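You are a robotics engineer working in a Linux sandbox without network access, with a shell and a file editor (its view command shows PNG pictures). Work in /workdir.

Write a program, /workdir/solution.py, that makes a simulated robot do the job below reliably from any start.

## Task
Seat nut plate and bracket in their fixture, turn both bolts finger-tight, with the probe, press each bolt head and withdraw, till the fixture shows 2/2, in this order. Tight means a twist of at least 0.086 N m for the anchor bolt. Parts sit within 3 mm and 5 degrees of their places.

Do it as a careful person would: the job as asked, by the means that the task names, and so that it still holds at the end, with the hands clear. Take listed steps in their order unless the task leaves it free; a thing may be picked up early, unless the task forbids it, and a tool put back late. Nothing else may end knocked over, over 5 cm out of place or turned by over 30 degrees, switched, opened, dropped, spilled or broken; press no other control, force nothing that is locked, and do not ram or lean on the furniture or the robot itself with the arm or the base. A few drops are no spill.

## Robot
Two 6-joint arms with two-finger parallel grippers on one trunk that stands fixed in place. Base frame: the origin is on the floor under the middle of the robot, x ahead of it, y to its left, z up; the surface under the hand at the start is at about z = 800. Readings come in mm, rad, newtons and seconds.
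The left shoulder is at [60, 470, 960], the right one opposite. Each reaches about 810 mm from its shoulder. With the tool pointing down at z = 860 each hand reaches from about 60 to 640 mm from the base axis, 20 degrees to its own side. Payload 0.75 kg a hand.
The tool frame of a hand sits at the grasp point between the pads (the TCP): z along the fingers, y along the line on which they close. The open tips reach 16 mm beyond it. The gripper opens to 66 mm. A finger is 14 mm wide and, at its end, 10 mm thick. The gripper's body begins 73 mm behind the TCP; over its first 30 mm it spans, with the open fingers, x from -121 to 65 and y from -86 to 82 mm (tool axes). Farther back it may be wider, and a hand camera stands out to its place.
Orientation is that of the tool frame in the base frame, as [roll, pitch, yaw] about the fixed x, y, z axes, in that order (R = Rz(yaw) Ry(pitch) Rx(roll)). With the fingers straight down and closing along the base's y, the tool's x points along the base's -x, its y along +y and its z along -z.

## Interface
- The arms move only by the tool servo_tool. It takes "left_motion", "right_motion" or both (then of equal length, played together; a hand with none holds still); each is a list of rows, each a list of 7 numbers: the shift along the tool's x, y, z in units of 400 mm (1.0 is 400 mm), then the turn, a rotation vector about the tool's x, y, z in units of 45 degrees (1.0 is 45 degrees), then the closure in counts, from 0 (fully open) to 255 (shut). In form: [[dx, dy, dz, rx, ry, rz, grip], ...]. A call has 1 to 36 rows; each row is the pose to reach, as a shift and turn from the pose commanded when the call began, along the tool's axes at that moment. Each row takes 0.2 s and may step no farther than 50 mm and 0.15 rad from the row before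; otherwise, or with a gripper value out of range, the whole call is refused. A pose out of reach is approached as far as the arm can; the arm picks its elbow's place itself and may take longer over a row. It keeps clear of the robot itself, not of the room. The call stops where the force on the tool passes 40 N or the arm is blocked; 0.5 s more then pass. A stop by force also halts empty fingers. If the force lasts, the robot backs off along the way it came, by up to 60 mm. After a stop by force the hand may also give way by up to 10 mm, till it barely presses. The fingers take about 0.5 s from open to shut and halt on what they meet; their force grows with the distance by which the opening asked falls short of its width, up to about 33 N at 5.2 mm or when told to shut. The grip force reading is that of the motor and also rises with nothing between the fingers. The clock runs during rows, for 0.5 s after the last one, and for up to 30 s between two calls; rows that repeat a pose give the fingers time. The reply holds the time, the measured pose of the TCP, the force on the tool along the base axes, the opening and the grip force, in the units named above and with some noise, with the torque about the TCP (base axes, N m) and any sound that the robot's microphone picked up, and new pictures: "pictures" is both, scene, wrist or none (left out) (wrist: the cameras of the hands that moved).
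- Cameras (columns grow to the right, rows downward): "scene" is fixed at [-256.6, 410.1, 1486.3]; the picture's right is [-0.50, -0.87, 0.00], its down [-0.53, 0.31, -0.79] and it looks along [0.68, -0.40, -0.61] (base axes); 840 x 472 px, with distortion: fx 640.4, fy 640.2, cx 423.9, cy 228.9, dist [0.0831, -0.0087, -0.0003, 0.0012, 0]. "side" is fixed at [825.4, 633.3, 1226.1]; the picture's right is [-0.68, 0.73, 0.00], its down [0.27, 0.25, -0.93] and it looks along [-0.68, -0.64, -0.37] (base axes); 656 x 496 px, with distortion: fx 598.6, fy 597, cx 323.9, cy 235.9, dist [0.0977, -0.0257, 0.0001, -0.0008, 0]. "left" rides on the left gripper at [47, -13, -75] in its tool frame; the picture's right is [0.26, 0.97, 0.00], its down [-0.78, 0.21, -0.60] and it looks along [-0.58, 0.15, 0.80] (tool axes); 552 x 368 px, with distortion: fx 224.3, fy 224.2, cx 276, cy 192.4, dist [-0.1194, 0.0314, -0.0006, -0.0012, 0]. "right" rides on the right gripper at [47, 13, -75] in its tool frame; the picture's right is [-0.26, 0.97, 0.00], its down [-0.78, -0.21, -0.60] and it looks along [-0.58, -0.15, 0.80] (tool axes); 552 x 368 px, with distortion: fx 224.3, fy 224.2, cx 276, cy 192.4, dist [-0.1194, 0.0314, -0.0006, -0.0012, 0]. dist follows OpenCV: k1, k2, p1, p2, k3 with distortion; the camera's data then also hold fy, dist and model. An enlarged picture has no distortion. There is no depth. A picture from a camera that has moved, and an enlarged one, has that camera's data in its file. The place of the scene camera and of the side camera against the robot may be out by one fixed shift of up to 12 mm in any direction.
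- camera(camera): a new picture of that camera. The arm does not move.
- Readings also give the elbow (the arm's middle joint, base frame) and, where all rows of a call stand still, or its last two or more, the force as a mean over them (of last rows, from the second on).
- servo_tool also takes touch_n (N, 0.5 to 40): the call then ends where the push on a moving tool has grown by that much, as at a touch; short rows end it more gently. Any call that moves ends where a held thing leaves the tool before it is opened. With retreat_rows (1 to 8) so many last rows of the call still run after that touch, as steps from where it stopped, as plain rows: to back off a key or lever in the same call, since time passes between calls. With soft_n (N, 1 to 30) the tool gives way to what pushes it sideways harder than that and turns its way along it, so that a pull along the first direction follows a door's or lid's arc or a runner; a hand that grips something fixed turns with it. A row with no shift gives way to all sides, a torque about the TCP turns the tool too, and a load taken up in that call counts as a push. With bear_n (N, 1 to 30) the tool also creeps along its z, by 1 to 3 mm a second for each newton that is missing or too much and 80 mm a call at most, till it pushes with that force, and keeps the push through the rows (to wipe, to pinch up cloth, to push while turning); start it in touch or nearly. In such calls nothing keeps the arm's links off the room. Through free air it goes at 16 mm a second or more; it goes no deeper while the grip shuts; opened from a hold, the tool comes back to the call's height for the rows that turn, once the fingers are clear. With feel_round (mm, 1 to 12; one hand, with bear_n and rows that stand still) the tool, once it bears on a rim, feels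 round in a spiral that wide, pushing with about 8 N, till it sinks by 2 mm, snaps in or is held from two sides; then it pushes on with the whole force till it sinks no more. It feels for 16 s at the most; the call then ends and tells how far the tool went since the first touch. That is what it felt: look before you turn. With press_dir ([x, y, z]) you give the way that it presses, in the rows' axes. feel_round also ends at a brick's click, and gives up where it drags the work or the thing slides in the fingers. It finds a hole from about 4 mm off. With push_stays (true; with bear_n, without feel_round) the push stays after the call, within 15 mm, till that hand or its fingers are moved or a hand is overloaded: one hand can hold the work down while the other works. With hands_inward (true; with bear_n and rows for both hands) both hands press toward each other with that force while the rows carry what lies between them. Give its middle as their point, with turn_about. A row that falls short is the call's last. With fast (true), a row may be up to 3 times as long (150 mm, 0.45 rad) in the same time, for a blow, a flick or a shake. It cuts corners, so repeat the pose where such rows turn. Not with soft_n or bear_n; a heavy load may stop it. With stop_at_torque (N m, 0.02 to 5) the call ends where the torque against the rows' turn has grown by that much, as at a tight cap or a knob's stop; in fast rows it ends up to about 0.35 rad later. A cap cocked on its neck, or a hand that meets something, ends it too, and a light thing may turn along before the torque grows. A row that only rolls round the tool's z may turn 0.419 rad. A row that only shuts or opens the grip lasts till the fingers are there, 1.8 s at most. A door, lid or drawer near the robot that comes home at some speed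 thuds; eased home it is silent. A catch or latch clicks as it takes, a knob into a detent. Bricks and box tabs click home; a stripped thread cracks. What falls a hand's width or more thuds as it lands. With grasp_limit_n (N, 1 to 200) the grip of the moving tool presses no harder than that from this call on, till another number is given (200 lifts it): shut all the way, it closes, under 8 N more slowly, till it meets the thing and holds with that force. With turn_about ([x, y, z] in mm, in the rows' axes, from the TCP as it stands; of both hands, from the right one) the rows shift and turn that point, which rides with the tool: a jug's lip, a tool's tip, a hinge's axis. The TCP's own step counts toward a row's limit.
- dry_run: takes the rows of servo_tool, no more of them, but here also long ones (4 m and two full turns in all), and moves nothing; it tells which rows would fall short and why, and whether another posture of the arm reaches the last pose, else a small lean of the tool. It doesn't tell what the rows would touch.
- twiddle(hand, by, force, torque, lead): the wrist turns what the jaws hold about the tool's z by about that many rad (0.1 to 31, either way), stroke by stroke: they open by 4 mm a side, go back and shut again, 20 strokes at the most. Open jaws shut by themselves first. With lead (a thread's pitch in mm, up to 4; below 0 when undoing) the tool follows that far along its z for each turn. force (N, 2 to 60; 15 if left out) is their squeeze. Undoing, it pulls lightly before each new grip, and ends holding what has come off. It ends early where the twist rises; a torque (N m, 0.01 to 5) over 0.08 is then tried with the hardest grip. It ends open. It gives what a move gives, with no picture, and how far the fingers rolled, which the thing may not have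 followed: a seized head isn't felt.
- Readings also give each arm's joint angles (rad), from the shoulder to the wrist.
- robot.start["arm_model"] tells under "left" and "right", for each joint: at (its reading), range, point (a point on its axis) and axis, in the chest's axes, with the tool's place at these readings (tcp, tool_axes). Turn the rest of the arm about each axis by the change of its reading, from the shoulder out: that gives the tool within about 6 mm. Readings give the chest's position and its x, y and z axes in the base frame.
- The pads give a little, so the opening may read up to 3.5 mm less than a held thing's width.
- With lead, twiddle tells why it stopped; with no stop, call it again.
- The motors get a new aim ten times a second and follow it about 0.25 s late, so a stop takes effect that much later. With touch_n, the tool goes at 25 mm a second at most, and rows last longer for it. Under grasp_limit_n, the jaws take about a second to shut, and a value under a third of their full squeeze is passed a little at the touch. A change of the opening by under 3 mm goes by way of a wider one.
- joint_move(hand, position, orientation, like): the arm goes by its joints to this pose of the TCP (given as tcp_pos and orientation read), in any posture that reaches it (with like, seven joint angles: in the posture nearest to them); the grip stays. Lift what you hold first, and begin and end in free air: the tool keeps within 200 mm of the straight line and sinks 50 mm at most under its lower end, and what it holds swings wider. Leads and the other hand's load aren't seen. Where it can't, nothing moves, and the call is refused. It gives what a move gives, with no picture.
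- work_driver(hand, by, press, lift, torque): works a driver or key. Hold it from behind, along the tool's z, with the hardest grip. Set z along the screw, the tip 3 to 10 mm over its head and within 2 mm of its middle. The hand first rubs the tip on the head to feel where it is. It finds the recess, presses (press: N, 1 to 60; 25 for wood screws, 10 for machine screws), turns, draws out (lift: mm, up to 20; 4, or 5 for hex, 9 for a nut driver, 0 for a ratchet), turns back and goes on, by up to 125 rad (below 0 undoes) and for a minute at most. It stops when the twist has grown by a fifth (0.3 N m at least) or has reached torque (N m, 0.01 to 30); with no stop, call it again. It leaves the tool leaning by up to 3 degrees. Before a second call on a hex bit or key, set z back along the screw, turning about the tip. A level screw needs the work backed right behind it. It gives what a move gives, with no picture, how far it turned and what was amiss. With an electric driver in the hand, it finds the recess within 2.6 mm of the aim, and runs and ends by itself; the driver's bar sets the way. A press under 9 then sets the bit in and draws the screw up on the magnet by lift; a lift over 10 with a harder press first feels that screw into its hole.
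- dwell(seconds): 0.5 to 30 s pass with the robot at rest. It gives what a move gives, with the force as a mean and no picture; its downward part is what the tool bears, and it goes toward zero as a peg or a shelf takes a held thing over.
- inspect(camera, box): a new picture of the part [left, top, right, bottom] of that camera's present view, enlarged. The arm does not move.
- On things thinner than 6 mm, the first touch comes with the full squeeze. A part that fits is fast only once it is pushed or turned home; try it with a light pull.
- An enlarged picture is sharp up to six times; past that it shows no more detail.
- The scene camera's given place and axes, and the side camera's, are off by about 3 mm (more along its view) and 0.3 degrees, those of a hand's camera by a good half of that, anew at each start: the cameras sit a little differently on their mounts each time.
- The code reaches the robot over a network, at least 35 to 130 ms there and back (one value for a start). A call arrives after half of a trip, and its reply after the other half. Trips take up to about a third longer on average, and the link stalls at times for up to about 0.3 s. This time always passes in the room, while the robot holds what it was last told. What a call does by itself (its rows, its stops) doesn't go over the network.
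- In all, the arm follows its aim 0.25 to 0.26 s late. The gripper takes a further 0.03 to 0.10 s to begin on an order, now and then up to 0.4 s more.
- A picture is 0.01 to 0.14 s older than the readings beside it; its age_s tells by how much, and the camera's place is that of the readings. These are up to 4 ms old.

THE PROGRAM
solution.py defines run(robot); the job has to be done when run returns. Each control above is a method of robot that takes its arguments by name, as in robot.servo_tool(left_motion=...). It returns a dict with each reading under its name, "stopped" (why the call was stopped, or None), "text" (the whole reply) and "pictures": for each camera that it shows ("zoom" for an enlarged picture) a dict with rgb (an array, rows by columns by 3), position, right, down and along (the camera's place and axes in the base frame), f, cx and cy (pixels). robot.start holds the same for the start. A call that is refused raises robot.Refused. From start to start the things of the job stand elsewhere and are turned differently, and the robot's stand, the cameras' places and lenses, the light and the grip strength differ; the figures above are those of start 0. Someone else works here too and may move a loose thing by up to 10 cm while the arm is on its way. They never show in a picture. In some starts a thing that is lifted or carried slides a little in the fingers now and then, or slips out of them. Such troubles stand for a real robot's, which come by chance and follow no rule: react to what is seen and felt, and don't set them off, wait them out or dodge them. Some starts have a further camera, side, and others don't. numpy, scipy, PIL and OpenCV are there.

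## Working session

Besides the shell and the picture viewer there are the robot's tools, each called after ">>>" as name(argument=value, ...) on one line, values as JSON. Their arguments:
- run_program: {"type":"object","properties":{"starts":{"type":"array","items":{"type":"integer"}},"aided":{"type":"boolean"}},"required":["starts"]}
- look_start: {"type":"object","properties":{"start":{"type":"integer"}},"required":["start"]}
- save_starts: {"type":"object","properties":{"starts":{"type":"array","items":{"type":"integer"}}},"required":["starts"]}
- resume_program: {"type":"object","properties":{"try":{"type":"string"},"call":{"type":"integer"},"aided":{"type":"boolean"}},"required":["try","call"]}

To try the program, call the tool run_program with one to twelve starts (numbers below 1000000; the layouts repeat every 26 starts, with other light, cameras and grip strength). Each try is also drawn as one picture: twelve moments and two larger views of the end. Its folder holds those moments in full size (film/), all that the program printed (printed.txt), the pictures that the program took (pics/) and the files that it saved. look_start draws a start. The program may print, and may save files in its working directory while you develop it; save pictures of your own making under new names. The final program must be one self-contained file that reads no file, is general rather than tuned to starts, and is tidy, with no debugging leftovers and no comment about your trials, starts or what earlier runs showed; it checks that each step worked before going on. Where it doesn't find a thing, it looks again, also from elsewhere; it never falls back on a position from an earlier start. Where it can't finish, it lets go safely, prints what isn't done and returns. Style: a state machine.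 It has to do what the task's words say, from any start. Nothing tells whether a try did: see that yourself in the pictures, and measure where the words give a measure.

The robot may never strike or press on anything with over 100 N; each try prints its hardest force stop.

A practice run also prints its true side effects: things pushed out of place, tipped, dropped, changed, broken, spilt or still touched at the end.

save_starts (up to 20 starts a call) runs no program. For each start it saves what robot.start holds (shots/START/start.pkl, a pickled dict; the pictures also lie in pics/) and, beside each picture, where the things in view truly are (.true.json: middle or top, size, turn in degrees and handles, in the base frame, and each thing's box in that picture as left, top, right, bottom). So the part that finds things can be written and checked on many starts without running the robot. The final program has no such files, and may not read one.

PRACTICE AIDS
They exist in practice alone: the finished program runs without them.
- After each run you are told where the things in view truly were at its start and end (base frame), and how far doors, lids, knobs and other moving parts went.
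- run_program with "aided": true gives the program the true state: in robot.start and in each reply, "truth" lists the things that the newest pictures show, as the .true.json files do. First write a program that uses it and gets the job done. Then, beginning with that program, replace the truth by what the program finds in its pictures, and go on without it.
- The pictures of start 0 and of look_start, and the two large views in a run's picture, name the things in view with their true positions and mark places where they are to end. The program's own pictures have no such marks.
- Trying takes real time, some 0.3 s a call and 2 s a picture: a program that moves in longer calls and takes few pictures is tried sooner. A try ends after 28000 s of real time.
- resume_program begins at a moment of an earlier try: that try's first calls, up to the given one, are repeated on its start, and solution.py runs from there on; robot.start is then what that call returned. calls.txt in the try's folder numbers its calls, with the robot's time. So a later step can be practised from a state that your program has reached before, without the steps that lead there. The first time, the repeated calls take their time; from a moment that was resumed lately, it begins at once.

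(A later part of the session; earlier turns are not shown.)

```bash
cd /workdir; cat src/e_linkage.py src/f_belief.py src/g_arm.py
```

```text
# ---------------------------------------------------------------- one arm's links and joints

class Linkage:
    """Shoulder turn, shoulder lift, elbow, forearm roll, wrist bend and tool roll; the elbow points up."""
    UPPER, FORE, HAND, KINK = 305.85, 300.0, 199.7, 0.196

    def __init__(self, start, side):
        model = start['arm_model'][side]
        self.shoulder = np.round(np.add(start['chest position'], model['point'][1]))
        mirror = np.sign(model['axis'][0][2])
        self.senses = np.array([mirror, 1, 1, mirror, 1, mirror])
        self.low, self.high = np.sort(np.delete(model['range'], 2, axis=0).T * self.senses, axis=0)

    def frames(self, q):
        """For each joint a frame whose origin lies on its axis, and last the tool's."""
        steps = (turn(Z * q[0]), turn(Y * (q[1] + self.KINK)), shift(Z * self.UPPER) @ turn(Y * (q[2] - self.KINK)),
                 turn(Z * q[3]), shift(Z * self.FORE) @ turn(Y * q[4]), turn(Z * q[5]), shift(Z * self.HAND))
        return list(itertools.accumulate(steps, np.matmul, initial=shift(self.shoulder)))[1:]

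    def tool(self, q):
        return self.frames(q)[-1]

    def jacobian(self, q):
        *joints, tool = self.frames(q)
        axes = np.array([joint[:3, column] for joint, column in zip(joints, (2, 1, 1, 2, 1, 2))])
        return np.c_[np.cross(axes, [tool[:3, 3] - joint[:3, 3] for joint in joints]), axes].T

    def to_wrist(self, poses):
        return poses[..., :3, 3] - self.HAND * poses[..., :3, 2] - self.shoulder

    def spare_reach(self, poses):
        return self.UPPER + self.FORE - np.linalg.norm(self.to_wrist(poses), axis=-1)

    def solve(self, poses, spare=1.0):
        """The joint angles for poses; where one is too far, the wrist is drawn back toward the shoulder."""
        x, y, z = np.moveaxis(self.to_wrist(poses), -1, 0)
        span = np.clip(np.sqrt(x * x + y * y + z * z), 50, self.UPPER + self.FORE - spare)
        bend = np.arccos((span ** 2 - self.UPPER ** 2 - self.FORE ** 2) / (2 * self.UPPER * self.FORE))
        heading = np.arctan2(y, x)
        lift = np.arctan2(np.hypot(x, y), z) - np.arctan2(self.FORE * np.sin(bend), self.UPPER + self.FORE * np.cos(bend))
        (cos_h, cos_p), (sin_h, sin_p) = np.cos([heading, lift + bend]), np.sin([heading, lift + bend])
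        rows = np.moveaxis(poses[..., :3, :3], (-2, -1), (0, 1))
        outward = cos_h * rows[0] + sin_h * rows[1]
        forearm = sin_p * outward + cos_p * rows[2]
        roll = np.arctan2(cos_h * rows[1, 2] - sin_h * rows[0, 2], cos_p * outward[2] - sin_p * rows[2, 2])
        return np.stack([heading, lift - self.KINK, bend + self.KINK, roll, np.arccos(np.clip(forearm[2], -1, 1)),
                         np.arctan2(forearm[1], -forearm[0])], axis=-1)

    @staticmethod
    def spare_bend(q):
        """How far the wrist is from its straight position, and from the far side of that, where the forearm flips over."""
        return q[..., 4] * (np.cos(q[..., 3]) + np.abs(np.sin(q[..., 3]))) - 0.3

    def eased(self, q):
        """The same joint angles, with the wrist bent a little more if it has to be."""
        along, across = q[4] * np.cos(q[3]) - min(self.spare_bend(q), 0), q[4] * np.sin(q[3])
        roll = np.arctan2(across, along)
        return np.r_[q[:3], roll, np.hypot(along, across), wrapped(q[5] + q[3] - roll)]


# ---------------------------------------------------------------- what is believed, and how surely

class Belief:
    """One Kalman filter over the joints' offsets, the cameras' mounts and the things' poses: six numbers a part."""

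    def __init__(self):
        self.parts, self.covariance = [], np.zeros((0, 0))

    def block(self, part):
        if part not in self.parts:
            self.parts.append(part)
            self.covariance = np.pad(self.covariance, (0, 6))
        return slice(6 * self.parts.index(part), 6 * self.parts.index(part) + 6)

    def reset(self, part, doubt, links=()):
        """Gives a part a fresh error: one of its own with this covariance, on top of that of the linked parts."""
        block = self.block(part)
        shared, total = self.reading(links) @ self.covariance, self.doubt(links) + doubt
        self.covariance[block], self.covariance[:, block] = shared, shared.T
        self.covariance[block, block] = total

    def loosen(self, part, doubt):
        block = self.block(part)
        self.covariance[block, block] += doubt

    def reading(self, links):
        matrix = np.zeros((6, len(self.covariance)))
        for part, link in links:
            matrix[:, self.block(part)] += link
        return matrix

    def doubt(self, links):
        matrix = self.reading(links)
        return matrix @ self.covariance @ matrix.T

    def learn(self, links, doubt, twist, information):
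        """Takes in that a fit, begun with this doubt, moved by this twist and gained this information."""
        gain = self.covariance @ self.reading(links).T @ np.linalg.inv(doubt)
        self.covariance -= gain @ (doubt - np.linalg.inv(np.linalg.inv(doubt) + information)) @ gain.T
        self.covariance = (self.covariance + self.covariance.T) / 2
        for part, correction in zip(self.parts, (gain @ twist).reshape(-1, 6)):
            part.correct(correction)


class Body:
    """Something with an estimated pose: in the base frame, or in the frame of the hand that it rides on."""

    def __init__(self, name, shape=None):
        self.name, self.shape, self.local, self.rider = name, shape, None, None
        self.examined, self.last_seen = False, None

    @property
    def found(self):
        return self.local is not None

    @property
    def pose(self):
        return self.local if self.rider is None else self.rider.pose @ self.local

    @property
    def middle(self):
        return carry(self.pose, self.shape.middle)

    def correct(self, twist):
        self.local = nudged(self.local, twist)

    def links(self, point):
        """How the errors of the filter's parts move a point that is fixed to this body."""
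        if self.rider is None:
            return [(self, lever(point - self.pose[:3, 3]))]
        tool = self.rider.pose
        return [(self, lever(point - self.pose[:3, 3]) @ np.kron(np.eye(2), tool[:3, :3])),
                (self.rider, lever(point - tool[:3, 3]) @ self.rider.jacobian)]


# ---------------------------------------------------------------- moving a soft arm precisely

class Setback(Exception):
    """A step did not work out; the state that it belongs to may be tried again."""


class Stopped(Setback):
    """The robot ended a motion by itself."""


class Arm:
    """An arm that is told true poses. It allows for its joints' offsets and for the slack that their friction leaves.

    `aim` is what the motors were last told. `edges` tells, for each joint, by how much its aim must lead it before
    it moves down or up.
    """
    OPEN = 66.0
    SCATTER = np.array([1.2, 2.0, 2.0, 2.0, 2.2, 2.2]) / 1000
    MOST_BIAS = np.array([15, 45, 35, 15, 20, 15]) / 1000
    DEFT = np.array([0.25, 0.02, 1, 1, 1, 0])      # how readily each joint is used for fine moves
    SUBSETS = np.array(list(itertools.product((False, True), repeat=6)))[1:]

    def __init__(self, robot, side, belief):
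        self.robot, self.side, self.belief = robot, side, belief
        self.linkage = Linkage(robot.start, side)
        self.offsets, self.closure, self.held = np.zeros(6), 0.0, None
        self.q = self.fused(self.read_joints(robot.start), self.read_pose(robot.start))
        self.gap, self.force = robot.start[side + '_finger_gap'], np.zeros(3)
        self.aim, self.edges, self.heading = None, np.zeros((2, 6)), None
        self.forget_aim()
        belief.reset(self, np.diag((np.array([1.0, 1.0, 1.0, 2.5, 2.5, 3.0]) * DEG) ** 2))

    def forget_aim(self):
        sag = self.edges.mean(axis=0) * (0, 0.8, 0.8, 0, 0, 0)
        self.aim, self.edges, self.heading = self.q, sag + np.outer((-1, 1), self.slack(self.q)), np.zeros(6)

    def start_afresh(self):
        """Tells the motors outright to stay where they are, so that their aim is known again."""
        aim = self.linkage.eased(self.q)
        pose = self.linkage.tool(aim)
        self.note(self.robot.joint_move(hand=self.side, position=pose[:3, 3].tolist(),
                                        orientation=Rotation.from_matrix(pose[:3, :3]).as_euler('xyz').tolist(),
                                        like=np.insert(aim * self.linkage.senses, 2, 0).tolist()))
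        self.forget_aim()
        self.aim = aim

    def slack(self, q):
        """Half the play of each joint; that of the shoulder grows with the arm's reach."""
        reach = length(self.linkage.frames(q)[4][:2, 3] - self.linkage.shoulder[:2])
        return np.array([1.8, 2 + 0.04 * reach, 6.5, 2.6, 3.2, 2.4]) / 1000

    def read_pose(self, reply):
        axes = Rotation.from_euler('xyz', reply[self.side + '_orientation']).as_matrix()
        return frame(reply[self.side + '_tcp_pos'], *axes.T)

    def read_joints(self, reply):
        return np.delete(reply[self.side + '_joint angles'], 2) * self.linkage.senses

    def fused(self, rough, pose, roughness=0.0008):
        """The joint angles that agree best with rough ones and with a reading of the tool's pose."""
        weights = np.repeat([1 / 0.08, 1 / 0.0008], 3)
        effect, miss = self.linkage.jacobian(rough) * weights[:, None], twist_between(self.linkage.tool(rough), pose) * weights
        return rough + np.linalg.solve(effect.T @ effect + np.eye(6) / roughness ** 2, effect.T @ miss)

    def note(self, reply):
        q = self.fused(self.read_joints(reply), self.read_pose(reply))
        travel = np.minimum(np.abs(q - self.q), 0.5)
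        self.belief.loosen(self, np.diag((travel + 0.2 * travel.max()) * (np.array([1, 1.5, 2, 4, 4, 3]) / 1000) ** 2))
        self.q, self.gap, self.force = q, reply[self.side + '_finger_gap'], np.array(reply[self.side + '_force'])
        return reply

    def correct(self, change):
        self.offsets = self.offsets + change

    @property
    def joints(self):
        return self.q + self.offsets

    @property
    def pose(self):
        return self.linkage.tool(self.joints)

    @property
    def jacobian(self):
        return self.linkage.jacobian(self.joints)

    def send(self, aims, **options):
        """Tells the motors these joint angles in turn, with more rows between those that lie too far apart."""
        steps = []
        for last, aim in zip([self.aim, *aims], aims):
            twist = twist_between(self.linkage.tool(last), self.linkage.tool(aim))
            most = 0.4 if (aim[:5] == last[:5]).all() else 0.135
            steps += list(np.linspace(last, aim, int(max(length(twist[:3]) / 46, length(twist[3:]) / most)) + 2)[1:])
        for first in range(0, len(steps), 36):
            back, piece = inverse(self.linkage.tool(self.aim)), steps[first:first + 36]
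            rows = [np.r_[twist_between(np.eye(4), back @ self.linkage.tool(aim)) / np.repeat([400, np.pi / 4], 3),
                          self.closure].tolist() for aim in piece]
            reply = self.note(self.robot.servo_tool(**{self.side + '_motion': rows}, **options))
            self.aim = piece[-1]
            if reply['stopped']:
                self.forget_aim()
                raise Stopped(f'the {self.side} arm {reply["stopped"]}')
            if 'out of reach' in reply['text']:
                self.forget_aim()
                raise Setback(f'the {self.side} arm fell short')

    def play(self, path, touching=False):
        """Runs through true joint angles, a row each, aiming past them by the slack.

        What a joint then still lacks is put down to its friction and load, unless the hand may be touching something.
        """
        for first in range(0, len(path), 24):
            piece = np.array(path[first:first + 24]) - self.offsets
            lead, slack, run, aims = self.aim - self.q, self.slack(self.q), np.zeros(6), []
            for q, step in zip(piece, np.diff(piece, axis=0, prepend=[self.q])):
                edges = self.edges + np.outer((-1, 1), self.slack(q) - slack)
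                lead = lead + np.minimum(np.abs(step) / 0.0008, 1) * (np.where(step > 0, edges[1], edges[0]) - lead)
                run = np.where(run * step < 0, 0, run) + step
                aims.append(q + lead)
            self.send(aims + aims[-1:])
            self.edges, moved = edges, np.abs(run) > 0.0008
            self.heading = np.where(moved, np.sign(run), self.heading)
            if not touching:
                self.learn_edges((piece[-1] - self.q) * moved, run)

    def learn_edges(self, lack, run):
        """Shifts the edge that each joint ran toward; after a long run the other edge follows it."""
        ahead, joints = (run > 0).astype(int), np.arange(6)
        edge = self.edges[ahead, joints] + np.clip(lack, -0.02, 0.02) * np.interp(np.abs(lack), (0.003, 0.012), (0.35, 0.8))
        usual, share = 2 * self.slack(self.q), np.minimum(np.abs(run) / 0.04, 1)
        sign = 2 * ahead - 1
        width = np.clip(sign * (edge - self.edges[1 - ahead, joints]), 0.6 * usual, 1.4 * usual)
        self.edges[ahead, joints], self.edges[1 - ahead, joints] = edge, edge - sign * (width + share * (usual - width))
        bias = self.edges.mean(axis=0)
        self.edges += np.clip(bias, -self.MOST_BIAS, self.MOST_BIAS) - bias

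    def paced(self, corners, pace):
        """Joint angles along straight runs between corners, at up to `pace` mm a row, easing in and out."""
        dense = np.vstack([np.linspace(a, b, 12, endpoint=False) for a, b in zip(corners, corners[1:])] + [corners[-1]])
        poses = [self.linkage.tool(q) for q in dense]
        twists = np.array([twist_between(a, b) for a, b in zip(poses, poses[1:])])
        cost = np.maximum(np.linalg.norm(twists[:, :3], axis=1), 330 * np.linalg.norm(twists[:, 3:], axis=1))
        way = np.r_[0, np.cumsum(cost + 1e-6)]
        steps = np.ones(int(way[-1] / pace) + 2)
        steps[[0, -1]] = 0.5
        marks = np.cumsum(steps) / steps.sum() * way[-1]
        return np.column_stack([np.interp(marks, way, column) for column in dense.T])

    def follow(self, corners, pace, touching=False):
        self.play(self.paced([self.joints, *corners], pace), touching)
        if not touching and length(self.miss(self.linkage.tool(corners[-1]), (0, 0, 0))[:3]) > 20:
            raise Setback(f'the {self.side} arm is held up')

    def glide(self, target, pace=12.0, touching=False):
        """Goes the straight way to a pose."""
        start = self.pose
        twist = twist_between(start, target)
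        shares = np.linspace(0, 1, int(length(twist[:3]) / 15) + 2)[1:]
        corners = np.array([self.linkage.eased(self.linkage.solve(nudged(start, share * twist))) for share in shares])
        corners[:, 5] = np.unwrap(np.r_[self.joints[5], corners[:, 5]])[1:]
        self.follow(corners, pace, touching)

    def miss(self, target, point):
        """The twist from the hand to its target, about a point of the hand."""
        pose = self.pose
        return np.r_[carry(target, point) - carry(pose, point), twist_between(pose, target)[3:]]

    def settle(self, target, point=(0, 0, 10), across=0.6, upward=1.0, degrees=1.0):
        """Closes in on a pose, each time moving just those joints whose scatter is worth it; what is left is nudged."""
        weights, edges = 1 / np.r_[across, across, upward, np.broadcast_to(degrees, 3) * DEG], self.edges.copy()
        for _ in range(5):
            miss = self.miss(target, point) * weights
            if np.abs(miss).max() < 1:
                return
            if (self.jacobian @ (self.edges - edges).mean(axis=0))[2] < -5 and miss[2] * upward < -2:
                self.edges = edges
                raise Setback(f'the {self.side} hand rests on something')
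            effect = lever(self.pose[:3, :3] @ point) @ self.jacobian * weights[:, None]
            slack, best = self.slack(self.q), (np.inf, None)
            for subset in self.SUBSETS:
                part, step = effect[:, subset], np.zeros(6)
                step[subset] = np.linalg.solve(part.T @ part + 300 * np.eye(subset.sum()), part.T @ miss)
                scatter = np.hypot(self.SCATTER, 0.25 * slack * (step * self.heading < 0)) * subset
                cost = ((miss - effect @ step) ** 2).sum() + 0.5 * ((effect * scatter) ** 2).sum()
                best = min(best, (cost, step), key=lambda pair: pair[0])
            self.play([self.joints + best[1] * min(1, 0.03 / max(np.abs(best[1]).max(), 1e-9))])
        for _ in range(4):
            if np.abs(self.miss(target, point) * weights)[:3].max() > 1.3:
                self.nudge(target, point)

    def nudge(self, target, point, touching=False):
        """Brings a point of the hand a little way to its target, sparing the shoulder, which has the most play."""
        effect, miss = (lever(self.pose[:3, :3] @ point) @ self.jacobian)[:3] * self.DEFT, self.miss(target, point)[:3]
        step = np.linalg.solve(effect @ effect.T + 100 * np.eye(3), miss) @ effect * self.DEFT
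        self.play(np.linspace(self.joints, self.joints + step, int(length(miss) / 1.5) + 2)[1:], touching)

    def circle(self, point, radius):
        """Swings a point of the hand round its aim, with a little roll; from the wrist, so that the push stays the same."""
        ease = np.array([0.25, 0.02, 0.05, 1, 1, 0])
        effect = (lever(self.pose[:3, :3] @ point) @ self.jacobian)[:3] * ease
        angles = np.linspace(0, 3 * np.pi, 26)
        radii = radius * np.clip(np.minimum(angles, angles[::-1]) / 1.8, 0, 1)
        ways = np.column_stack([radii * np.cos(angles), radii * np.sin(angles), 0 * angles])
        steps = np.linalg.solve(effect @ effect.T + np.diag([0, 0, 30]), ways.T).T @ effect * ease
        steps[:, 5] = radii / 200 * np.sin(2.5 * angles)
        self.send(list(self.aim + steps[1:]) + [self.aim])

    def roll(self, angle, step=0.39, **options):
        """Turns the last joint alone to this true angle."""
        aim = np.r_[self.aim[:5], angle - self.offsets[5]]
        self.send(list(np.linspace(self.aim, aim, int(abs(aim[5] - self.aim[5]) / step) + 2)[1:]) + [aim] * 2, **options)

    def wait(self, seconds):
        self.note(self.robot.dwell(seconds=seconds))

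    def set_gap(self, gap, force=200):
        self.closure = float(np.clip(255 * (1 - gap / self.OPEN), 0, 255))
        self.send([self.aim] * 2, grasp_limit_n=force)
```

```bash
cd /workdir; cat src/i_bench.py src/h_eyes.py
```

```text
# ---------------------------------------------------------------- the bench: its things, and the room between them

FRONT, BACK, RIGHT_END, LEFT_END = -117.5, 152.0, -450.0, 520.0     # the free strip of the bench, about the fixture
FURNITURE = Shape([box((FRONT, 600), (-570, 1200), (-40, 0)), box((BACK + 2, 600), (-290, 290), (0, 12)),
                   box((172, 600), (-570, 1200), (0, 64)), box((220, 280), (-280, -205), (0, 130)),
                   box((220, 280), (205, 280), (0, 130)), box((200, 600), (560, 1200), (0, 420))], 200)
ROBOT_BEAM = Shape([box((-200, 195), (-640, 640), (600, 845))], 200)
UNSEEN = {shape: Shape([box((215, 1000), (-1000, 1000), (600, TABLE + shape.high[2] + 10))], 400)
          for shape in (PLATE, BRACKET, BOLT, PROBE)}               # the room that a thing of unknown place may take up


def lattice(x, y, z, step):
    """Points on the faces of a box."""
    points = np.array(list(itertools.product(*(np.linspace(a, b, int(abs(b - a) / step) + 2) for a, b in (x, y, z)))))
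    return points[((points == points.min(axis=0)) | (points == points.max(axis=0))).any(axis=1)]


def hand_cloud():
    """Rows of point, wanted clearance, and the side to which the point moves as the fingers open."""
    rows = []
    for z, half, thick in ((16.2, 7.5, 9.7), (12, 7.5, 9.7), (8, 7.5, 9.7), (3, 7.5, 9.7), (-3, 7.5, 9.7), (-8, 7.5, 9.7),
                           (-13, 8.5, 23.5), (-20, 18.5, 23.5), (-28, 18.5, 23.5), (-35, 18.5, 23.5), (-42, 27, 25.5),
                           (-56, 27, 25.5), (-70, 27, 25.5)):
        outline = np.unique(lattice((-half, half), (0 if z > -10 else 3, thick), (z, z), 4 if z > -15 else 8), axis=0)
        rows += [(x, side * y, z, np.interp(z, (-60, -30, 0), (4, 1.6, 1.6)), side) for x, y, _ in outline for side in (1, -1)]
    for x, y, z in (((-40, 30), (-86, 86), (-110, -73)), ((25, 66), (-32, 32), (-110, -72)),
                    ((-122, -35), (-40, 40), (-165, -88)), ((-45, 35), (-45, 45), (-200, -110))):
        rows += [(*point, 7, 0) for point in lattice(x, y, z, 19)]
    return np.array(rows)


HAND = hand_cloud()


class Bench:
    """Knows where the things are, keeps that up from pictures, and tells how much room a motion has."""

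    def __init__(self, belief):
        self.belief = belief
        self.fixture, self.holder, self.block = Body('fixture', FIXTURE), Body('holder', HOLDER), Body('block', BLOCK)
        self.plate, self.bracket, self.probe = Body('nut plate', PLATE), Body('bracket', BRACKET), Body('probe', PROBE)
        self.bolts = [Body('first bolt', BOLT), Body('second bolt', BOLT)]
        self.loose = [self.probe, self.bracket, self.plate, *self.bolts]
        self.things = [self.fixture, self.holder, self.block, *self.loose]

    def set_down(self, thing, pose, mm, degrees):
        if thing.rider is not None:
            thing.rider.held = None
        thing.local, thing.rider, thing.examined = pose, None, False
        self.belief.reset(thing, spread(mm, degrees), () if thing is self.fixture else self.fixture.links(pose[:3, 3]))

    def settle_at(self, thing, pose):
        """Takes a well seen pose; if it is near one of rest on the bench, that is what it is."""
        shape = thing.shape
        tilt = min(STANCES.get(shape, (0,)), key=lambda tilt: abs(tilt - tilt_of(pose)))
        rest = unspun(shape, resting(shape, *carry(pose, shape.middle)[:2], heading_of(pose), tilt), pose)
        misses = carry(rest, shape.corners) - carry(pose, shape.corners)
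        if np.linalg.norm(misses * (1, 1, 0.65), axis=1).max() < 3 + shape.radius / 40 and abs(tilt - tilt_of(pose)) < 10 * DEG:
            self.set_down(thing, rest, (1.5, 1.5, 0.4), (0.3, 0.3, 2) if tilt % np.pi == 0 else 2)
        else:
            self.set_down(thing, pose, 1.0, 60 / shape.radius)
        thing.examined = True

    def level(self, thing, height):
        """Takes a thing to stand upright on the fixture at this height."""
        heading = np.arctan2(thing.pose[1, 0], thing.pose[0, 0])
        self.set_down(thing, resting(thing.shape, *thing.middle[:2], heading, 0, TABLE + height), (0.8, 0.8, 0.5), (0.2, 0.2, 40 / thing.shape.radius))
        thing.examined = True

    def fix(self, thing, height):
        self.level(thing, height)
        self.loose.remove(thing)

    def holds(self, point):
        x, y, z = carry(inverse(self.fixture.pose), point)
        return FRONT - 3 < x < BACK + 22 and RIGHT_END < y < LEFT_END and -10 < z < 160

    def admits(self, thing, pose, depth):
        """Whether a thing at this pose would sink into nothing by more than that depth; a shank may be in a hole."""
        for shape, place in self.obstacles([thing]):
            in_hole = thing.shape is BOLT and shape in (PLATE, BRACKET, BLOCK)
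            cloud = carry(pose, thing.shape.cloud[thing.shape.cloud[:, 2] >= (SHANK if in_hole else -1)])
            if shape not in (HOLDER, *UNSEEN.values()) and self.clearance(cloud, np.full(len(cloud), -depth), [(shape, place)]) < 0:
                return False
        return True

    @staticmethod
    @contextlib.contextmanager
    def without(thing):
        """For planning: as if a thing were not there."""
        before, thing.local, thing.examined = (thing.local, thing.examined), None, True
        try:
            yield
        finally:
            thing.local, thing.examined = before

    def let_fall(self, thing):
        """Takes a thing that has left a hand to lie straight below, on whatever is there."""
        self.set_down(thing, thing.pose, 5, 5)
        while thing.middle[2] > TABLE and self.admits(thing, shift(0, 0, -3) @ thing.pose, 1):
            thing.local = shift(0, 0, -3) @ thing.pose

    def lose(self, thing):
        self.set_down(thing, thing.pose, 1, 1)
        thing.last_seen, thing.local = thing.middle, None

    def take_up(self, thing, arm, local):
        thing.local, thing.rider, arm.held = local, arm, thing
        self.belief.reset(thing, spread((1.0, 0.8, 1.0), (1, 1, 5)) if thing.shape is BOLT else spread((1.5, 0.8, 1.5), (3, 4, 3)))

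    def note_swing(self, thing, view):
        """Takes it in if a picture shows that a held thing has swung about the line between the pads."""
        shape, believed, pads = thing.shape, thing.pose, thing.rider.pose @ shift(0, 0, 13)
        widest, spins = (56 * DEG, np.arange(4) * 15 * DEG) if shape is BOLT else (21 * DEG, (0,))
        poses = [pads @ turn(Y * swing) @ inverse(pads) @ believed @ turn(Z * spin)
                 for swing in np.linspace(-widest, widest, 15) for spin in spins]
        fits = [view.refine(shape, fit.pose, fit.pose, spread((1.5, 0.7, 1.5), (2, 4, 4), pads), 1.5)
                for fit in view.search(shape, poses, 5)[:4]]
        best = max(fits, key=lambda fit: fit.evidence, default=Fit(believed))
        unswung = view.locate(shape, believed, spread(1.0, (1, 1, 10 if shape is BOLT else 1), believed))
        say('   SWING', thing.name, '%.2f -> %.2f x%.2f' % (unswung.support, best.support, best.evidence / max(unswung.evidence, 1e-3)), tw(twist_between(believed, best.pose)))
        if best.support > 0.54 and best.evidence > (1.6 if shape is BOLT else 1.25) * unswung.evidence:
            say('   SWUNG')
            self.take_up(thing, thing.rider, inverse(thing.rider.pose) @ best.pose)

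    def blockers(self, view, seen=None):
        """What may stand between a camera and a thing."""
        found = [(thing.shape, thing.pose, 0.6) for thing in self.things if thing.found and thing is not seen]
        arm = view.source.rider
        return found + ([] if arm is None else [(finger_shape(arm.gap, whole=True), arm.pose, 0.8)])

    def track(self, thing, view, least=0.45):
        """Fits a thing near where it is expected; a good fit goes into the belief."""
        if view is None:
            return False
        view.camera, view.blockers = view.source.pose, self.blockers(view, thing)
        expected = thing.pose
        origin = expected[:3, 3]
        links = thing.links(origin) + [(part, -link) for part, link in view.source.links(origin)]
        doubt = self.belief.doubt(links) + view.vagueness(thing.shape, expected)
        if thing.shape is BOLT:     # the top of its head shows well, its flange and so its tilt don't
            about_top = lever(-BOLT_TOP * expected[:3, 2])
            doubt += about_top @ spread(0, (5, 5, 0), expected) @ about_top.T
        fit = view.locate(thing.shape, expected, doubt)
        if fit.support < least or fit.seen < 0.1:
            return False
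        self.belief.learn(links, doubt, twist_between(expected, fit.pose), fit.information)
        view.camera = view.source.pose
        return True

    def obstacles(self, without=()):
        fixed = [(ROBOT_BEAM, np.eye(4))] + ([(FURNITURE, self.fixture.pose)] if self.fixture.found else [])
        fixed += [(UNSEEN[thing.shape], np.eye(4)) for thing in self.loose if thing.rider is None and not thing.examined]
        return fixed + [(thing.shape, thing.pose) for thing in self.things
                        if thing.found and thing.rider is None and thing not in without]

    @staticmethod
    def clearance(points, wanted, obstacles, enough=12.0):
        """By how much the points clear the obstacles beyond what each of them wants, counted up to `enough`."""
        least = enough
        for shape, pose in obstacles:
            local = carry(inverse(pose), points)
            near = np.maximum(shape.low - local, local - shape.high).max(axis=1) < wanted + least
            for solid in shape.solids if near.any() else ():
                close = np.flatnonzero(near)
                close = close[np.maximum(solid.low - local[close], local[close] - solid.high).max(axis=1) < wanted[close] + least]
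                if len(close):
                    least = min(least, (solid.distance(local[close]) - wanted[close]).min())
        return least

    @staticmethod
    def arm_cloud(arm, q, gap, held=None):
        """Points of an arm, its hand and what that holds, with the clearance that each wants."""
        frames = arm.linkage.frames(q)
        elbow, wrist = frames[2][:3, 3], frames[4][:3, 3]
        links = np.vstack([np.linspace((arm.linkage.shoulder + elbow) / 2, elbow, 6), np.linspace(elbow, wrist, 12)])
        points = [carry(frames[-1], HAND[:, :3] + np.outer(HAND[:, 4], Y * gap / 2)), links]
        wanted = [HAND[:, 3], np.full(len(links), 45.0)]
        if held is not None:
            points.append(carry(frames[-1] @ held.local, held.shape.cloud))
            wanted.append(np.full(len(held.shape.cloud), 1.0))
        return np.vstack(points), np.concatenate(wanted)


# ---------------------------------------------------------------- cameras, and following things with them

class Camera(Body):
    """A camera, fixed or on a hand. Its pictures are taken enlarged around points of interest."""

    def __init__(self, robot, name, belief, arm=None):
        super().__init__(name)
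        self.robot, self.belief, self.rider = robot, belief, arm
        picture = robot.start['pictures'][name]
        self.size = np.array(picture['rgb'].shape[1::-1])
        self.matrix = np.array([[picture['f'], 0, picture['cx']], [0, picture.get('fy', picture['f']), picture['cy']], [0, 0, 1]])
        self.distortion = np.array(picture.get('dist', np.zeros(5)), float)
        self.local = View.given_camera(picture)
        if arm is not None:
            self.local = inverse(arm.read_pose(robot.start)) @ self.local
        self.given_mount, self.calibrated = self.local, False
        belief.reset(self, spread(9, 0.4) if arm is None else spread(1.8, 0.25))

    def frame_for(self, points, border):
        """The box of the camera's own picture that holds these points, or None if they are out of its sight."""
        local = carry(inverse(self.pose), points)
        flat = np.clip(local[:, :2] / np.maximum(local[:, 2:], 1e-3), -1.6, 1.6)
        pixels = cv2.projectPoints(np.c_[flat, np.ones(len(flat))], np.zeros(3), np.zeros(3), self.matrix, self.distortion)[0][:, 0]
        pad = border * self.matrix[0, 0] / max(local[:, 2].mean(), 50)
        low, high = np.maximum(pixels.min(axis=0) - pad, 0), np.minimum(pixels.max(axis=0) + pad, self.size)
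        if (high - low < 4).any():
            return None
        half = max((high - low) / self.size, key=abs).clip(1 / 6, 1) * self.size / 2
        middle = np.clip((low + high) / 2, half, self.size - half)
        return [int(round(value)) for value in (*(middle - half), *(middle + half))]

    def shoot(self, points=None, border=10):
        box_ = [0, 0, *self.size.tolist()] if points is None else self.frame_for(np.atleast_2d(points), border)
        if box_ is None:
            return None
        picture = self.robot.inspect(camera=self.name, box=box_)['pictures']['zoom']
        if self.rider is not None:
            self.rider.q = self.rider.fused(self.rider.q, View.given_camera(picture) @ inverse(self.given_mount), 0.002)
        view = View(picture, self.pose)
        view.source = self
        return view

    def calibrate(self):
        """Finds where the camera sits on its hand from where it sees the fingers, unless that is known already."""
        if self.calibrated:
            return
        tool, fingers = self.rider.pose, finger_shape(self.rider.gap)
        view = self.shoot(carry(tool, fingers.corners[fingers.corners[:, 2] > 0]), 14)
        view.camera = self.local
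        links = [(self, -lever(-self.local[:3, 3]))]
        doubt = self.belief.doubt(links) + spread(0.3, 0.1)
        rough = view.search(fingers, [np.eye(4)], 6)
        fit = view.refine(fingers, rough[0].pose, np.eye(4), doubt, 3) if rough else Fit(None)
        self.calibrated = fit.support > 0.6
        say('   CALIB', self.name, fit.support)
        if self.calibrated:
            self.belief.learn(links, doubt, twist_between(np.eye(4), fit.pose), fit.information)
```

```bash
cd /workdir; cat src/j_planner.py
```

```text
# ---------------------------------------------------------------- choosing grasps and ways

DOWN = np.diag([-1.0, 1.0, -1.0, 1.0])
TIPS, HEAD_GRIP, TURNING_GAP = 16.2, 20.5, 23.0      # the fingers' ends on the tool; their height and gap at a bolt
LEANS = np.arange(-8, 9) * 8 * DEG

# where the pads go, how far behind the fingers' ends, the width there, a cost, the room for each finger on letting go
SPOTS = {PLATE: [((0, y, z), depth, 23.8, abs(y) / 6 + cost, 3.5)
                 for y in (0, -12, 12, -30, 30) for z, depth, cost in ((8.5, 5, 0), (9.5, 3, 1))],
         BRACKET: [((29.5, y, z), 4, 3, abs(y) / 6 + (z - 26) / 1.5, 3) for y in (0, -12, 12) for z in (26, 28, 30, 32)],
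         BOLT: [((0, 0, 23.2), 5.3, 16, -1, 3.5), ((0, 0, 23.2), 3.5, 16, 0, 3.5), ((0, 0, 23.5), 2, 16, 1.2, 3.5),
                ((0, 0, 5), 4.5, 9.8, 2, 4), ((0, 0, 17), 4.5, 22, 7, 3)],
         PROBE: [((0, 0, z), 6, 34, cost, 5) for z, cost in ((140, 0), (165, 1.5), (110, 1.5))]}
END_TO_END = [((0, 0, 13.5), 5, 28.5, 9, 3)]        # serves only to draw a lying bolt away from what it lies beside


class Grasp:
    """The tool's pose in a thing's frame, the thing's width there, and the room that each finger gets on letting go.

    A round thing is laid down with a `spin` about its z that keeps the fingers level.
    """

    def __init__(self, shape, hold, width, cost, release):
        self.hold, self.width, self.cost, self.release = hold, width, cost, release
        self.endwise, across = abs(hold[2, 1]) > 0.7, np.cross(hold[:3, 1], Z)
        x, y, _ = hold[:3, 2] if self.endwise else across * np.copysign(1, across @ hold[:3, 2])
        self.spin = turn(-Z * np.arctan2(y, x) * (shape in STANCES))


class Leg:
    """One pick and place: the thing, the arm, its grasp and opening, the goal, and whether that is a stop on the bench."""

    def __init__(self, cost=np.inf, thing=None, arm=None, grasp=None, opening=None, goal=None):
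        self.cost, self.thing, self.arm, self.grasp, self.opening, self.goal = cost, thing, arm, grasp, opening, goal
        self.interim = False


def grasps_on(shape, pose):
    """The ways to grip a thing that lies so: the fingers close level, and the tool may lean about that line."""
    axis = pose[:3, 2]
    if shape in (PLATE, BRACKET):
        closings = [pose[:3, 0], -pose[:3, 0]]
    elif abs(axis[2]) > np.cos(25 * DEG):
        closings = [pose[:3, :3] @ (np.cos(a), np.sin(a), 0) for a in np.arange(0, 360, 30) * DEG]
    else:
        across = unit(np.cross(Z, axis))
        closings = [across, -across] + [np.cross(across, Z), np.cross(Z, across)] * (shape is BOLT)
    found, back = [], inverse(pose)
    for closing, lean in itertools.product([closing for closing in closings if abs(closing[2]) < 0.9], LEANS):
        approach = turn(closing * lean)[:3, :3] @ unit(closing[2] * closing - Z)
        axes = np.cross(closing, approach), closing, approach
        for point, depth, *rest in END_TO_END if abs(closing @ axis) > 0.7 else SPOTS[shape]:
            at_head = shape is BOLT and point[2] > HEAD_GRIP
            off_flange = np.clip(7 * axes[0] @ axis, -3.5, 3.5) * at_head
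            found.append(Grasp(shape, back @ frame(carry(pose, point), *axes) @ shift(off_flange, 0, depth - TIPS), *rest))
    return found


def turned_copies(shape, pose):
    """The poses in which a thing serves equally well."""
    count = {PLATE: 2, BRACKET: 1}.get(shape, 24)
    return np.array([pose @ turn(Z * 2 * np.pi * k / count) for k in range(count)])


class Planner:
    """Weighs grasps, places and ways by a cost: about 1 for a slight drawback, infinite for what can't be done."""
    EXTRA_LEG = 5.0
    CORNERS = np.array([(x, y, z) for x, y, z in ((66, 32, -72), (-122, 40, -88), (30, 86, -73), (-40, 86, -73))
                        for y in (y, -y)])

    def __init__(self, bench, arms):
        self.bench, self.arms = bench, arms

    def strain(self, arm, tools, upright=1.0):
        """How ill these poses suit an arm: by their lean, its stretch and its joints' ends. Out of reach is infinite."""
        linkage = arm.linkage
        q = linkage.solve(tools) - arm.offsets
        spare = np.minimum(linkage.spare_reach(tools), linkage.spare_reach(shift(0, 0, 25) @ tools))
        lean = np.arccos(np.clip(-tools[..., 2, 2], -1, 1))
        lowest = (tools[..., 2, :3] @ self.CORNERS.T).min(axis=-1) + tools[..., 2, 3]
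        cost = upright * (lean / 0.45) ** 2 + (np.maximum(75 - spare, 0) / 42) ** 2 + (q[..., 5] / 2.4) ** 4 + (q[..., 3] / 1.5) ** 2
        cost += (np.maximum(0.65 - q[..., 4], 0) / 0.17) ** 2 + (np.maximum(30 - spare, 0) / 6) ** 2
        unfit = (spare < 10) | (q[..., 4] < 0.3) | (linkage.spare_bend(q + arm.offsets) < 0)
        unfit |= ((q < linkage.low + 0.15) | (q > linkage.high - 0.15)).any(axis=-1)
        wrist = linkage.to_wrist(tools)
        cramped = (wrist[..., 0] < 30) | (np.hypot(wrist[..., 0], wrist[..., 1]) < 120)
        return np.where(unfit | cramped | (lowest < TABLE + 7), np.inf, cost)

    def room(self, arm, q, gap, obstacles, held=None, enough=12.0):
        return self.bench.clearance(*self.bench.arm_cloud(arm, q, gap, held), obstacles, enough)

    def tightness(self, arm, tool, gap, obstacles, grace=0.0):
        """A cost for the little room that a hand has at a pose, above it, and on its way back from it."""
        least = np.inf
        for pose in (tool, tool @ shift(0, 0, -18), tool @ shift(0, 0, -45), shift(0, 0, 25) @ tool):
            points, wanted = self.bench.arm_cloud(arm, arm.linkage.solve(pose), gap)
            if self.bench.clearance(points, wanted, obstacles, 0.1) < -grace:
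                return np.inf
            high = points[:, 2] > tool[2, 3] - 4
            least = min(least, self.bench.clearance(points[high], wanted[high], obstacles, 8))
        return ((8 - least) / 5) ** 2

    def opening(self, arm, shape, pose, grasp, obstacles):
        """How wide to open for a grasp, and what it costs."""
        tool = pose @ grasp.hold
        points, _ = self.bench.arm_cloud(arm, arm.linkage.solve(tool), grasp.width + 3.5)
        if self.bench.clearance(points, np.full(len(points), 1.0), [(shape, pose)], 0.1) < 0:
            return np.inf, None
        for room, cost in ((8, 0), (4, 1.5), (2.5, 6)):
            cost += self.tightness(arm, tool, grasp.width + 2 * room, obstacles)
            if cost < np.inf:
                return cost, grasp.width + 2 * room
        return np.inf, None

    def best_end(self, arm, grasp, goals, obstacles, extra, bound=np.inf, grace=0.0):
        """The goal, of several, at which this grasp costs least, and that cost."""
        goals = goals @ grasp.spin
        tools = goals @ grasp.hold
        costs, best = self.strain(arm, tools) + extra, (bound, None)
        for index in np.argsort(costs)[:24]:
            if costs[index] >= best[0]:
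                break
            cost = costs[index] + self.tightness(arm, tools[index], grasp.width + 2 * grasp.release, obstacles, grace)
            if cost < best[0]:
                best = cost, goals[index]
        return best if best[1] is not None else (np.inf, None)

    def direct(self, thing, pose, goals, extra=0.0, bound=40.0):
        """The cheapest single pick and place from a pose to any of the goals."""
        grasps, obstacles = grasps_on(thing.shape, pose), self.bench.obstacles([thing])
        holds, options = np.array([grasp.hold for grasp in grasps]), []
        for arm in self.arms:
            starts = self.strain(arm, pose @ holds) + [grasp.cost for grasp in grasps]
            starts += 0.1 * np.abs(arm.linkage.solve(pose @ holds) - arm.joints).max(axis=1)
            for index in np.flatnonzero(starts < bound):
                end = (self.strain(arm, goals @ (grasps[index].spin @ holds[index])) + extra).min()
                options.append((starts[index] + end, starts[index], arm, grasps[index]))
        best = Leg(bound)
        for least, start, arm, grasp in sorted(options, key=lambda option: option[0]):
            if least >= best.cost:
                break
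            cost, opening = self.opening(arm, thing.shape, pose, grasp, obstacles)
            if least + cost < best.cost:
                end, goal = self.best_end(arm, grasp, goals, obstacles, extra, best.cost - start - cost)
                if goal is not None:
                    best = Leg(start + cost + end, thing, arm, grasp, opening, goal)
        return best if best.arm else Leg()

    def end_for(self, thing, goals, extra=0.0):
        """The best of the goals for a thing as it now sits in the hand, or None."""
        grasp = Grasp(thing.shape, inverse(thing.local), thing.rider.gap, 0, 3)
        return self.best_end(thing.rider, grasp, goals, self.bench.obstacles(), extra, grace=1.5)[1]

    def free_places(self, thing, tilt):
        """Poses in which a thing can rest on the bench, clear of the others and of its edge, and how cramped each is."""
        shape, fixture = thing.shape, self.bench.fixture.pose
        obstacles = [pair for pair in self.bench.obstacles([thing]) if pair[0] is not FURNITURE]
        count = 1 if tilt == 0 and shape in STANCES else 12
        stances = [resting(shape, 0, 0, 2 * np.pi * k / count, tilt) for k in range(count)]
        margin, edge = (20, 45) if shape in STANCES else (12, 15)
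        places, costs = [], []
        for x, y in itertools.product(range(-70, 111, 36), range(-260, 441, 40)):
            spot = carry(fixture, (x, y, 0))
            above = spot + np.outer((40, 100), Z)
            cramped = ((110 - self.bench.clearance(above, np.array([-50.0, 0.0]), obstacles, 110)) / 35) ** 2 + (max(x, 0) / 110) ** 2
            for stance in stances:
                pose = shift(*spot[:2], 0) @ stance
                cloud = carry(pose, shape.cloud)
                depth = carry(inverse(fixture), cloud)[:, 0]
                if FRONT + edge < depth.min() and depth.max() < BACK - margin:
                    if self.bench.clearance(cloud, np.full(len(cloud), margin), obstacles, 0.1) > 0:
                        places += [pose @ turn(Z * k * np.pi / 6) for k in range(12 // count)]
                        costs += [cramped] * (12 // count)
        return np.array(places).reshape(-1, 4, 4), np.array(costs)

    def onward_costs(self, thing, places, goals, extra):
        """For each place, a low estimate of the cost of going on from there to the goals, or to a better stance."""
        grasps, obstacles = grasps_on(thing.shape, places[0]), self.bench.obstacles([thing])
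        holds, best = np.array([grasp.hold for grasp in grasps]), np.full(len(places), np.inf)
        for arm in self.arms:
            if goals is None:
                ends = self.strain(arm, (places @ inverse(places[0]) @ self.righted(places[0]))[:, None] @ holds) + self.EXTRA_LEG
            else:
                ends = np.array([self.best_end(arm, grasp, goals, obstacles, extra, 15)[0] for grasp in grasps])
            best = np.minimum(best, (self.strain(arm, places[:, None] @ holds) + ends + [g.cost for g in grasps]).min(axis=1))
        return best

    @staticmethod
    def righted(pose):
        """A bolt that lies head down, tipped over its flange to lie head up."""
        return resting(BOLT, *carry(pose, BOLT.middle)[:2], heading_of(pose), BOLT_HEAD_UP)

    def relay(self, thing, goals, extra, tilt, bound):
        """The first leg of a way to the goals by a stop on the bench in this stance."""
        (places, cramped), best, final = self.free_places(thing, tilt), Leg(bound), tilt < 90 * DEG
        if not len(places):
            return Leg()
        onward = self.onward_costs(thing, places, goals if final else None, extra) + cramped + self.EXTRA_LEG
        for _ in range(25):
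            leg = self.direct(thing, thing.pose, places, onward, bound=best.cost - 1.5)
            if leg.arm is None:
                break
            apart = np.abs(places - leg.goal)[:, :, 2 * (thing.shape in STANCES):].sum(axis=(1, 2))
            index = int(apart.argmin())
            if final:
                cost = self.direct(thing, leg.goal, goals, extra).cost + self.EXTRA_LEG
            else:
                cost = self.direct(thing, leg.goal, self.righted(leg.goal)[None]).cost + 2 * self.EXTRA_LEG
            leg.cost, leg.interim = leg.cost - onward[index] + cramped[index] + cost, True
            best = min(best, leg, key=lambda leg: leg.cost)
            alike = (np.linalg.norm(places[:, :3, 3] - leg.goal[:3, 3], axis=1) < 45) & (places[:, :3, 2] @ leg.goal[:3, 2] > 0.8)
            onward[alike] += min(cost + cramped[index] - onward[index], 4)
            onward[apart < 1e-3] = np.inf
        return best if best.arm else Leg()

    def best_relay(self, thing, goals, extra, best):
        """A leg to a stop on the bench, in any stance that leads on, if that beats the best leg so far."""
        tilt = tilt_of(thing.pose)
        for stance in STANCES[BOLT][:3] if thing.shape is BOLT else (0,):
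            if best.cost > self.EXTRA_LEG + 3 and tilt - 90 * DEG < stance <= max(tilt + 10 * DEG, BOLT_HEAD_UP * (tilt > 20 * DEG)):
                best = min(best, self.relay(thing, goals, extra, stance, min(best.cost, 60)), key=lambda leg: leg.cost)
        return best

    def out_of_the_way(self, thing, tilt=0.0, needed=()):
        """Free places for a thing, and what each costs by how near it lies to the work and to spots that are needed."""
        places, costs = self.free_places(thing, tilt)
        apart = 240 if thing.shape is PROBE else 60 + thing.shape.radius
        others = [other.middle for other in [self.bench.fixture, *self.bench.loose] if other is not thing and other.found]
        for spot, distance, unit_length in [(spot, apart, 50) for spot in others] + [(spot, max(apart, 150), 20) for spot in needed]:
            costs = costs + (np.maximum(distance - np.linalg.norm(places[:, :2, 3] - spot[:2], axis=1), 0) / unit_length) ** 2
        return places, costs

    def aside(self, thing, *needed):
        """The leg that takes a thing out of the way."""
        tilt = nearest_stance(thing.pose) if thing.shape is BOLT else 0.0
        places, costs = self.out_of_the_way(thing, tilt, needed)
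        leg = self.direct(thing, thing.pose, places, costs) if len(places) else Leg()
        leg.interim = True
        return leg

    def next_leg(self, thing, goals, extra):
        """The next pick and place toward the goals: straight there, by way of the bench, or clearing something away."""
        best = self.direct(thing, thing.pose, goals, extra)
        others = [other for other in self.bench.loose if other is not thing and other.found]
        others.sort(key=lambda other: length(other.middle - thing.middle) - other.shape.radius)
        for other in others if best.cost > self.EXTRA_LEG + 3 else ():
            with self.bench.without(other):
                freed = self.direct(thing, thing.pose, goals, extra, min(best.cost - self.EXTRA_LEG, 14))
            leg = self.aside(other, thing.middle) if freed.arm else Leg()
            if leg.arm:
                return leg
        best = self.best_relay(thing, goals, extra, best)
        for other in others:
            if best.arm is None:
                with self.bench.without(other):
                    freed = self.best_relay(thing, goals, extra, self.direct(thing, thing.pose, goals, extra))
                best = self.aside(other, thing.middle, freed.goal[:3, 3]) if freed.arm else best
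        for other in sorted(others, key=lambda other: other.shape is not PROBE):
            spots = [thing.middle] + [goals[0][:3, 3]] * (other.shape is PROBE)
            if best.arm is None and min(length((other.middle - spot)[:2]) for spot in spots) < 100 + other.shape.radius:
                best = self.aside(other, *spots)
        return best

    def pushing(self, thing, strokes):
        """The arm, and the first and last pose of its shut fingers, for the best of some strokes that has room."""
        obstacles, options = self.bench.obstacles([thing]), []
        attitudes = np.array([turn(Z * heading) @ turn(Y * lean) @ DOWN @ shift(0, 0, -TIPS - 4 * np.sin(abs(lean)))
                              for heading in np.arange(12) * 30 * DEG for lean in LEANS[4:13]])
        for arm, (cost, first, last) in itertools.product(self.arms, strokes):
            ends = shift(first) @ attitudes, shift(last) @ attitudes
            costs = cost + np.maximum(*(self.strain(arm, tools, upright=3) for tools in ends))
            options += [(cost, arm, *tools) for cost, *tools in zip(costs, *ends) if cost < np.inf]
        for _, arm, *tools in sorted(options, key=lambda option: option[0]):
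            if all(self.room(arm, arm.linkage.solve(shift(0, 0, 3) @ tool), 0, obstacles, enough=1) > 0.5 for tool in tools):
                return arm, *tools
        raise Setback(f'no finger gets at the {thing.name}')

    def turning(self, bolt):
        """How to turn a standing bolt: the cost, the arm, the tool's pose about its tips, and the free ends of its roll."""
        obstacles, tips = self.bench.obstacles([bolt]), carry(bolt.pose, (0, 0, HEAD_GRIP))
        rolls, best = np.linspace(-2.6, 2.6, 27), (np.inf, None, None, None)
        for arm, lean in itertools.product(self.arms, np.arange(0, 8, 1.5) * DEG):
            attitude = turn(unit(np.cross(Z, arm.linkage.shoulder - tips)) * lean) @ DOWN
            tool = shift(tips) @ attitude @ shift(0, 0, -TIPS)
            spare = arm.linkage.spare_reach(tool)
            cost = (max(50 - spare, 0) / 15) ** 2 + (lean / (3 * DEG)) ** 2
            if spare < 8 or cost >= best[0]:
                continue
            q = arm.linkage.solve(shift(0, 0, TABLE + BOLT_HOME - bolt.pose[2, 3]) @ tool)
            free = [self.room(arm, np.r_[q[:5], roll], TURNING_GAP, obstacles, enough=1) > -2 for roll in rolls]
            runs = [rolls[list(run)] for is_free, run in itertools.groupby(range(len(rolls)), free.__getitem__) if is_free]
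            run = max(runs, key=len, default=[0])
            cost += 12 / max(run[-1] - run[0], 1e-3)
            if len(run) > 5 and cost < best[0]:
                best = cost, arm, attitude, (run[0], run[-1])
        return best

    def route(self, arm, target):
        """Joint angles along a way to a pose: straight, as low as has room, and drawn in toward the shoulder if need be."""
        linkage, obstacles = arm.linkage, self.bench.obstacles()
        margin = 11.0 if arm.held else 24.0
        first, last = arm.joints, linkage.solve(target, spare=3)
        ends = linkage.tool(first), linkage.tool(last)

        def room(q):
            return self.room(arm, q, arm.gap, obstacles, arm.held, margin)

        def raised(index, height, pull):
            pose = linkage.tool(first + shares[index] * (last - first))
            spot = ends[0][:3, 3] + shares[index] * (ends[1][:3, 3] - ends[0][:3, 3])
            inward = unit((linkage.shoulder - spot) * [1, 1, 0]) * pull * min(1, 4 * shares[index], 4 - 4 * shares[index])
            q = linkage.eased(linkage.solve(shift(spot + inward + Z * height - pose[:3, 3]) @ pose, spare=8))
            rolled = first[5] + shares[index] * (last[5] - first[5])
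            return np.r_[q[:5], np.clip(rolled + wrapped(q[5] - rolled), -2.97, 2.97)]

        at_ends = room(first), room(last)
        if at_ends[1] < -1:
            raise Setback(f'the {arm.side} arm has no room where it is to go')
        way = max(length(ends[1][:3, 3] - ends[0][:3, 3]), 130 * np.abs(last - first)[3:].max())
        shares = np.linspace(0, 1, int(way / 14) + 2)
        wanted = np.minimum(margin, np.minimum(at_ends[0] + 0.3 * way * shares, at_ends[1] + 0.3 * way * (1 - shares))) - 1
        best = (-np.inf, None)
        for pull in (0, 70, 150):
            heights = np.zeros(len(shares))
            for index in range(1, len(shares) - 1):
                while heights[index] < 260 and room(raised(index, heights[index], pull)) < wanted[index]:
                    heights[index] += 7 + 0.25 * heights[index]
            heights = np.minimum(np.maximum.accumulate(heights), np.maximum.accumulate(heights[::-1])[::-1])
            heights = np.max([np.pad(heights, 2)[k:k + len(heights)] for k in range(5)], axis=0)
            path = [raised(index, height, pull) for index, height in enumerate(heights)]
            lack = min(room(q) - want for q, want in zip(path, wanted))
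            best = max(best, (lack, path + [last]), key=lambda pair: pair[0])
            if lack > -2:
                break
        if best[0] < 3 - margin:
            raise Setback(f'the {arm.side} arm has no free way')
        return best[1]
```

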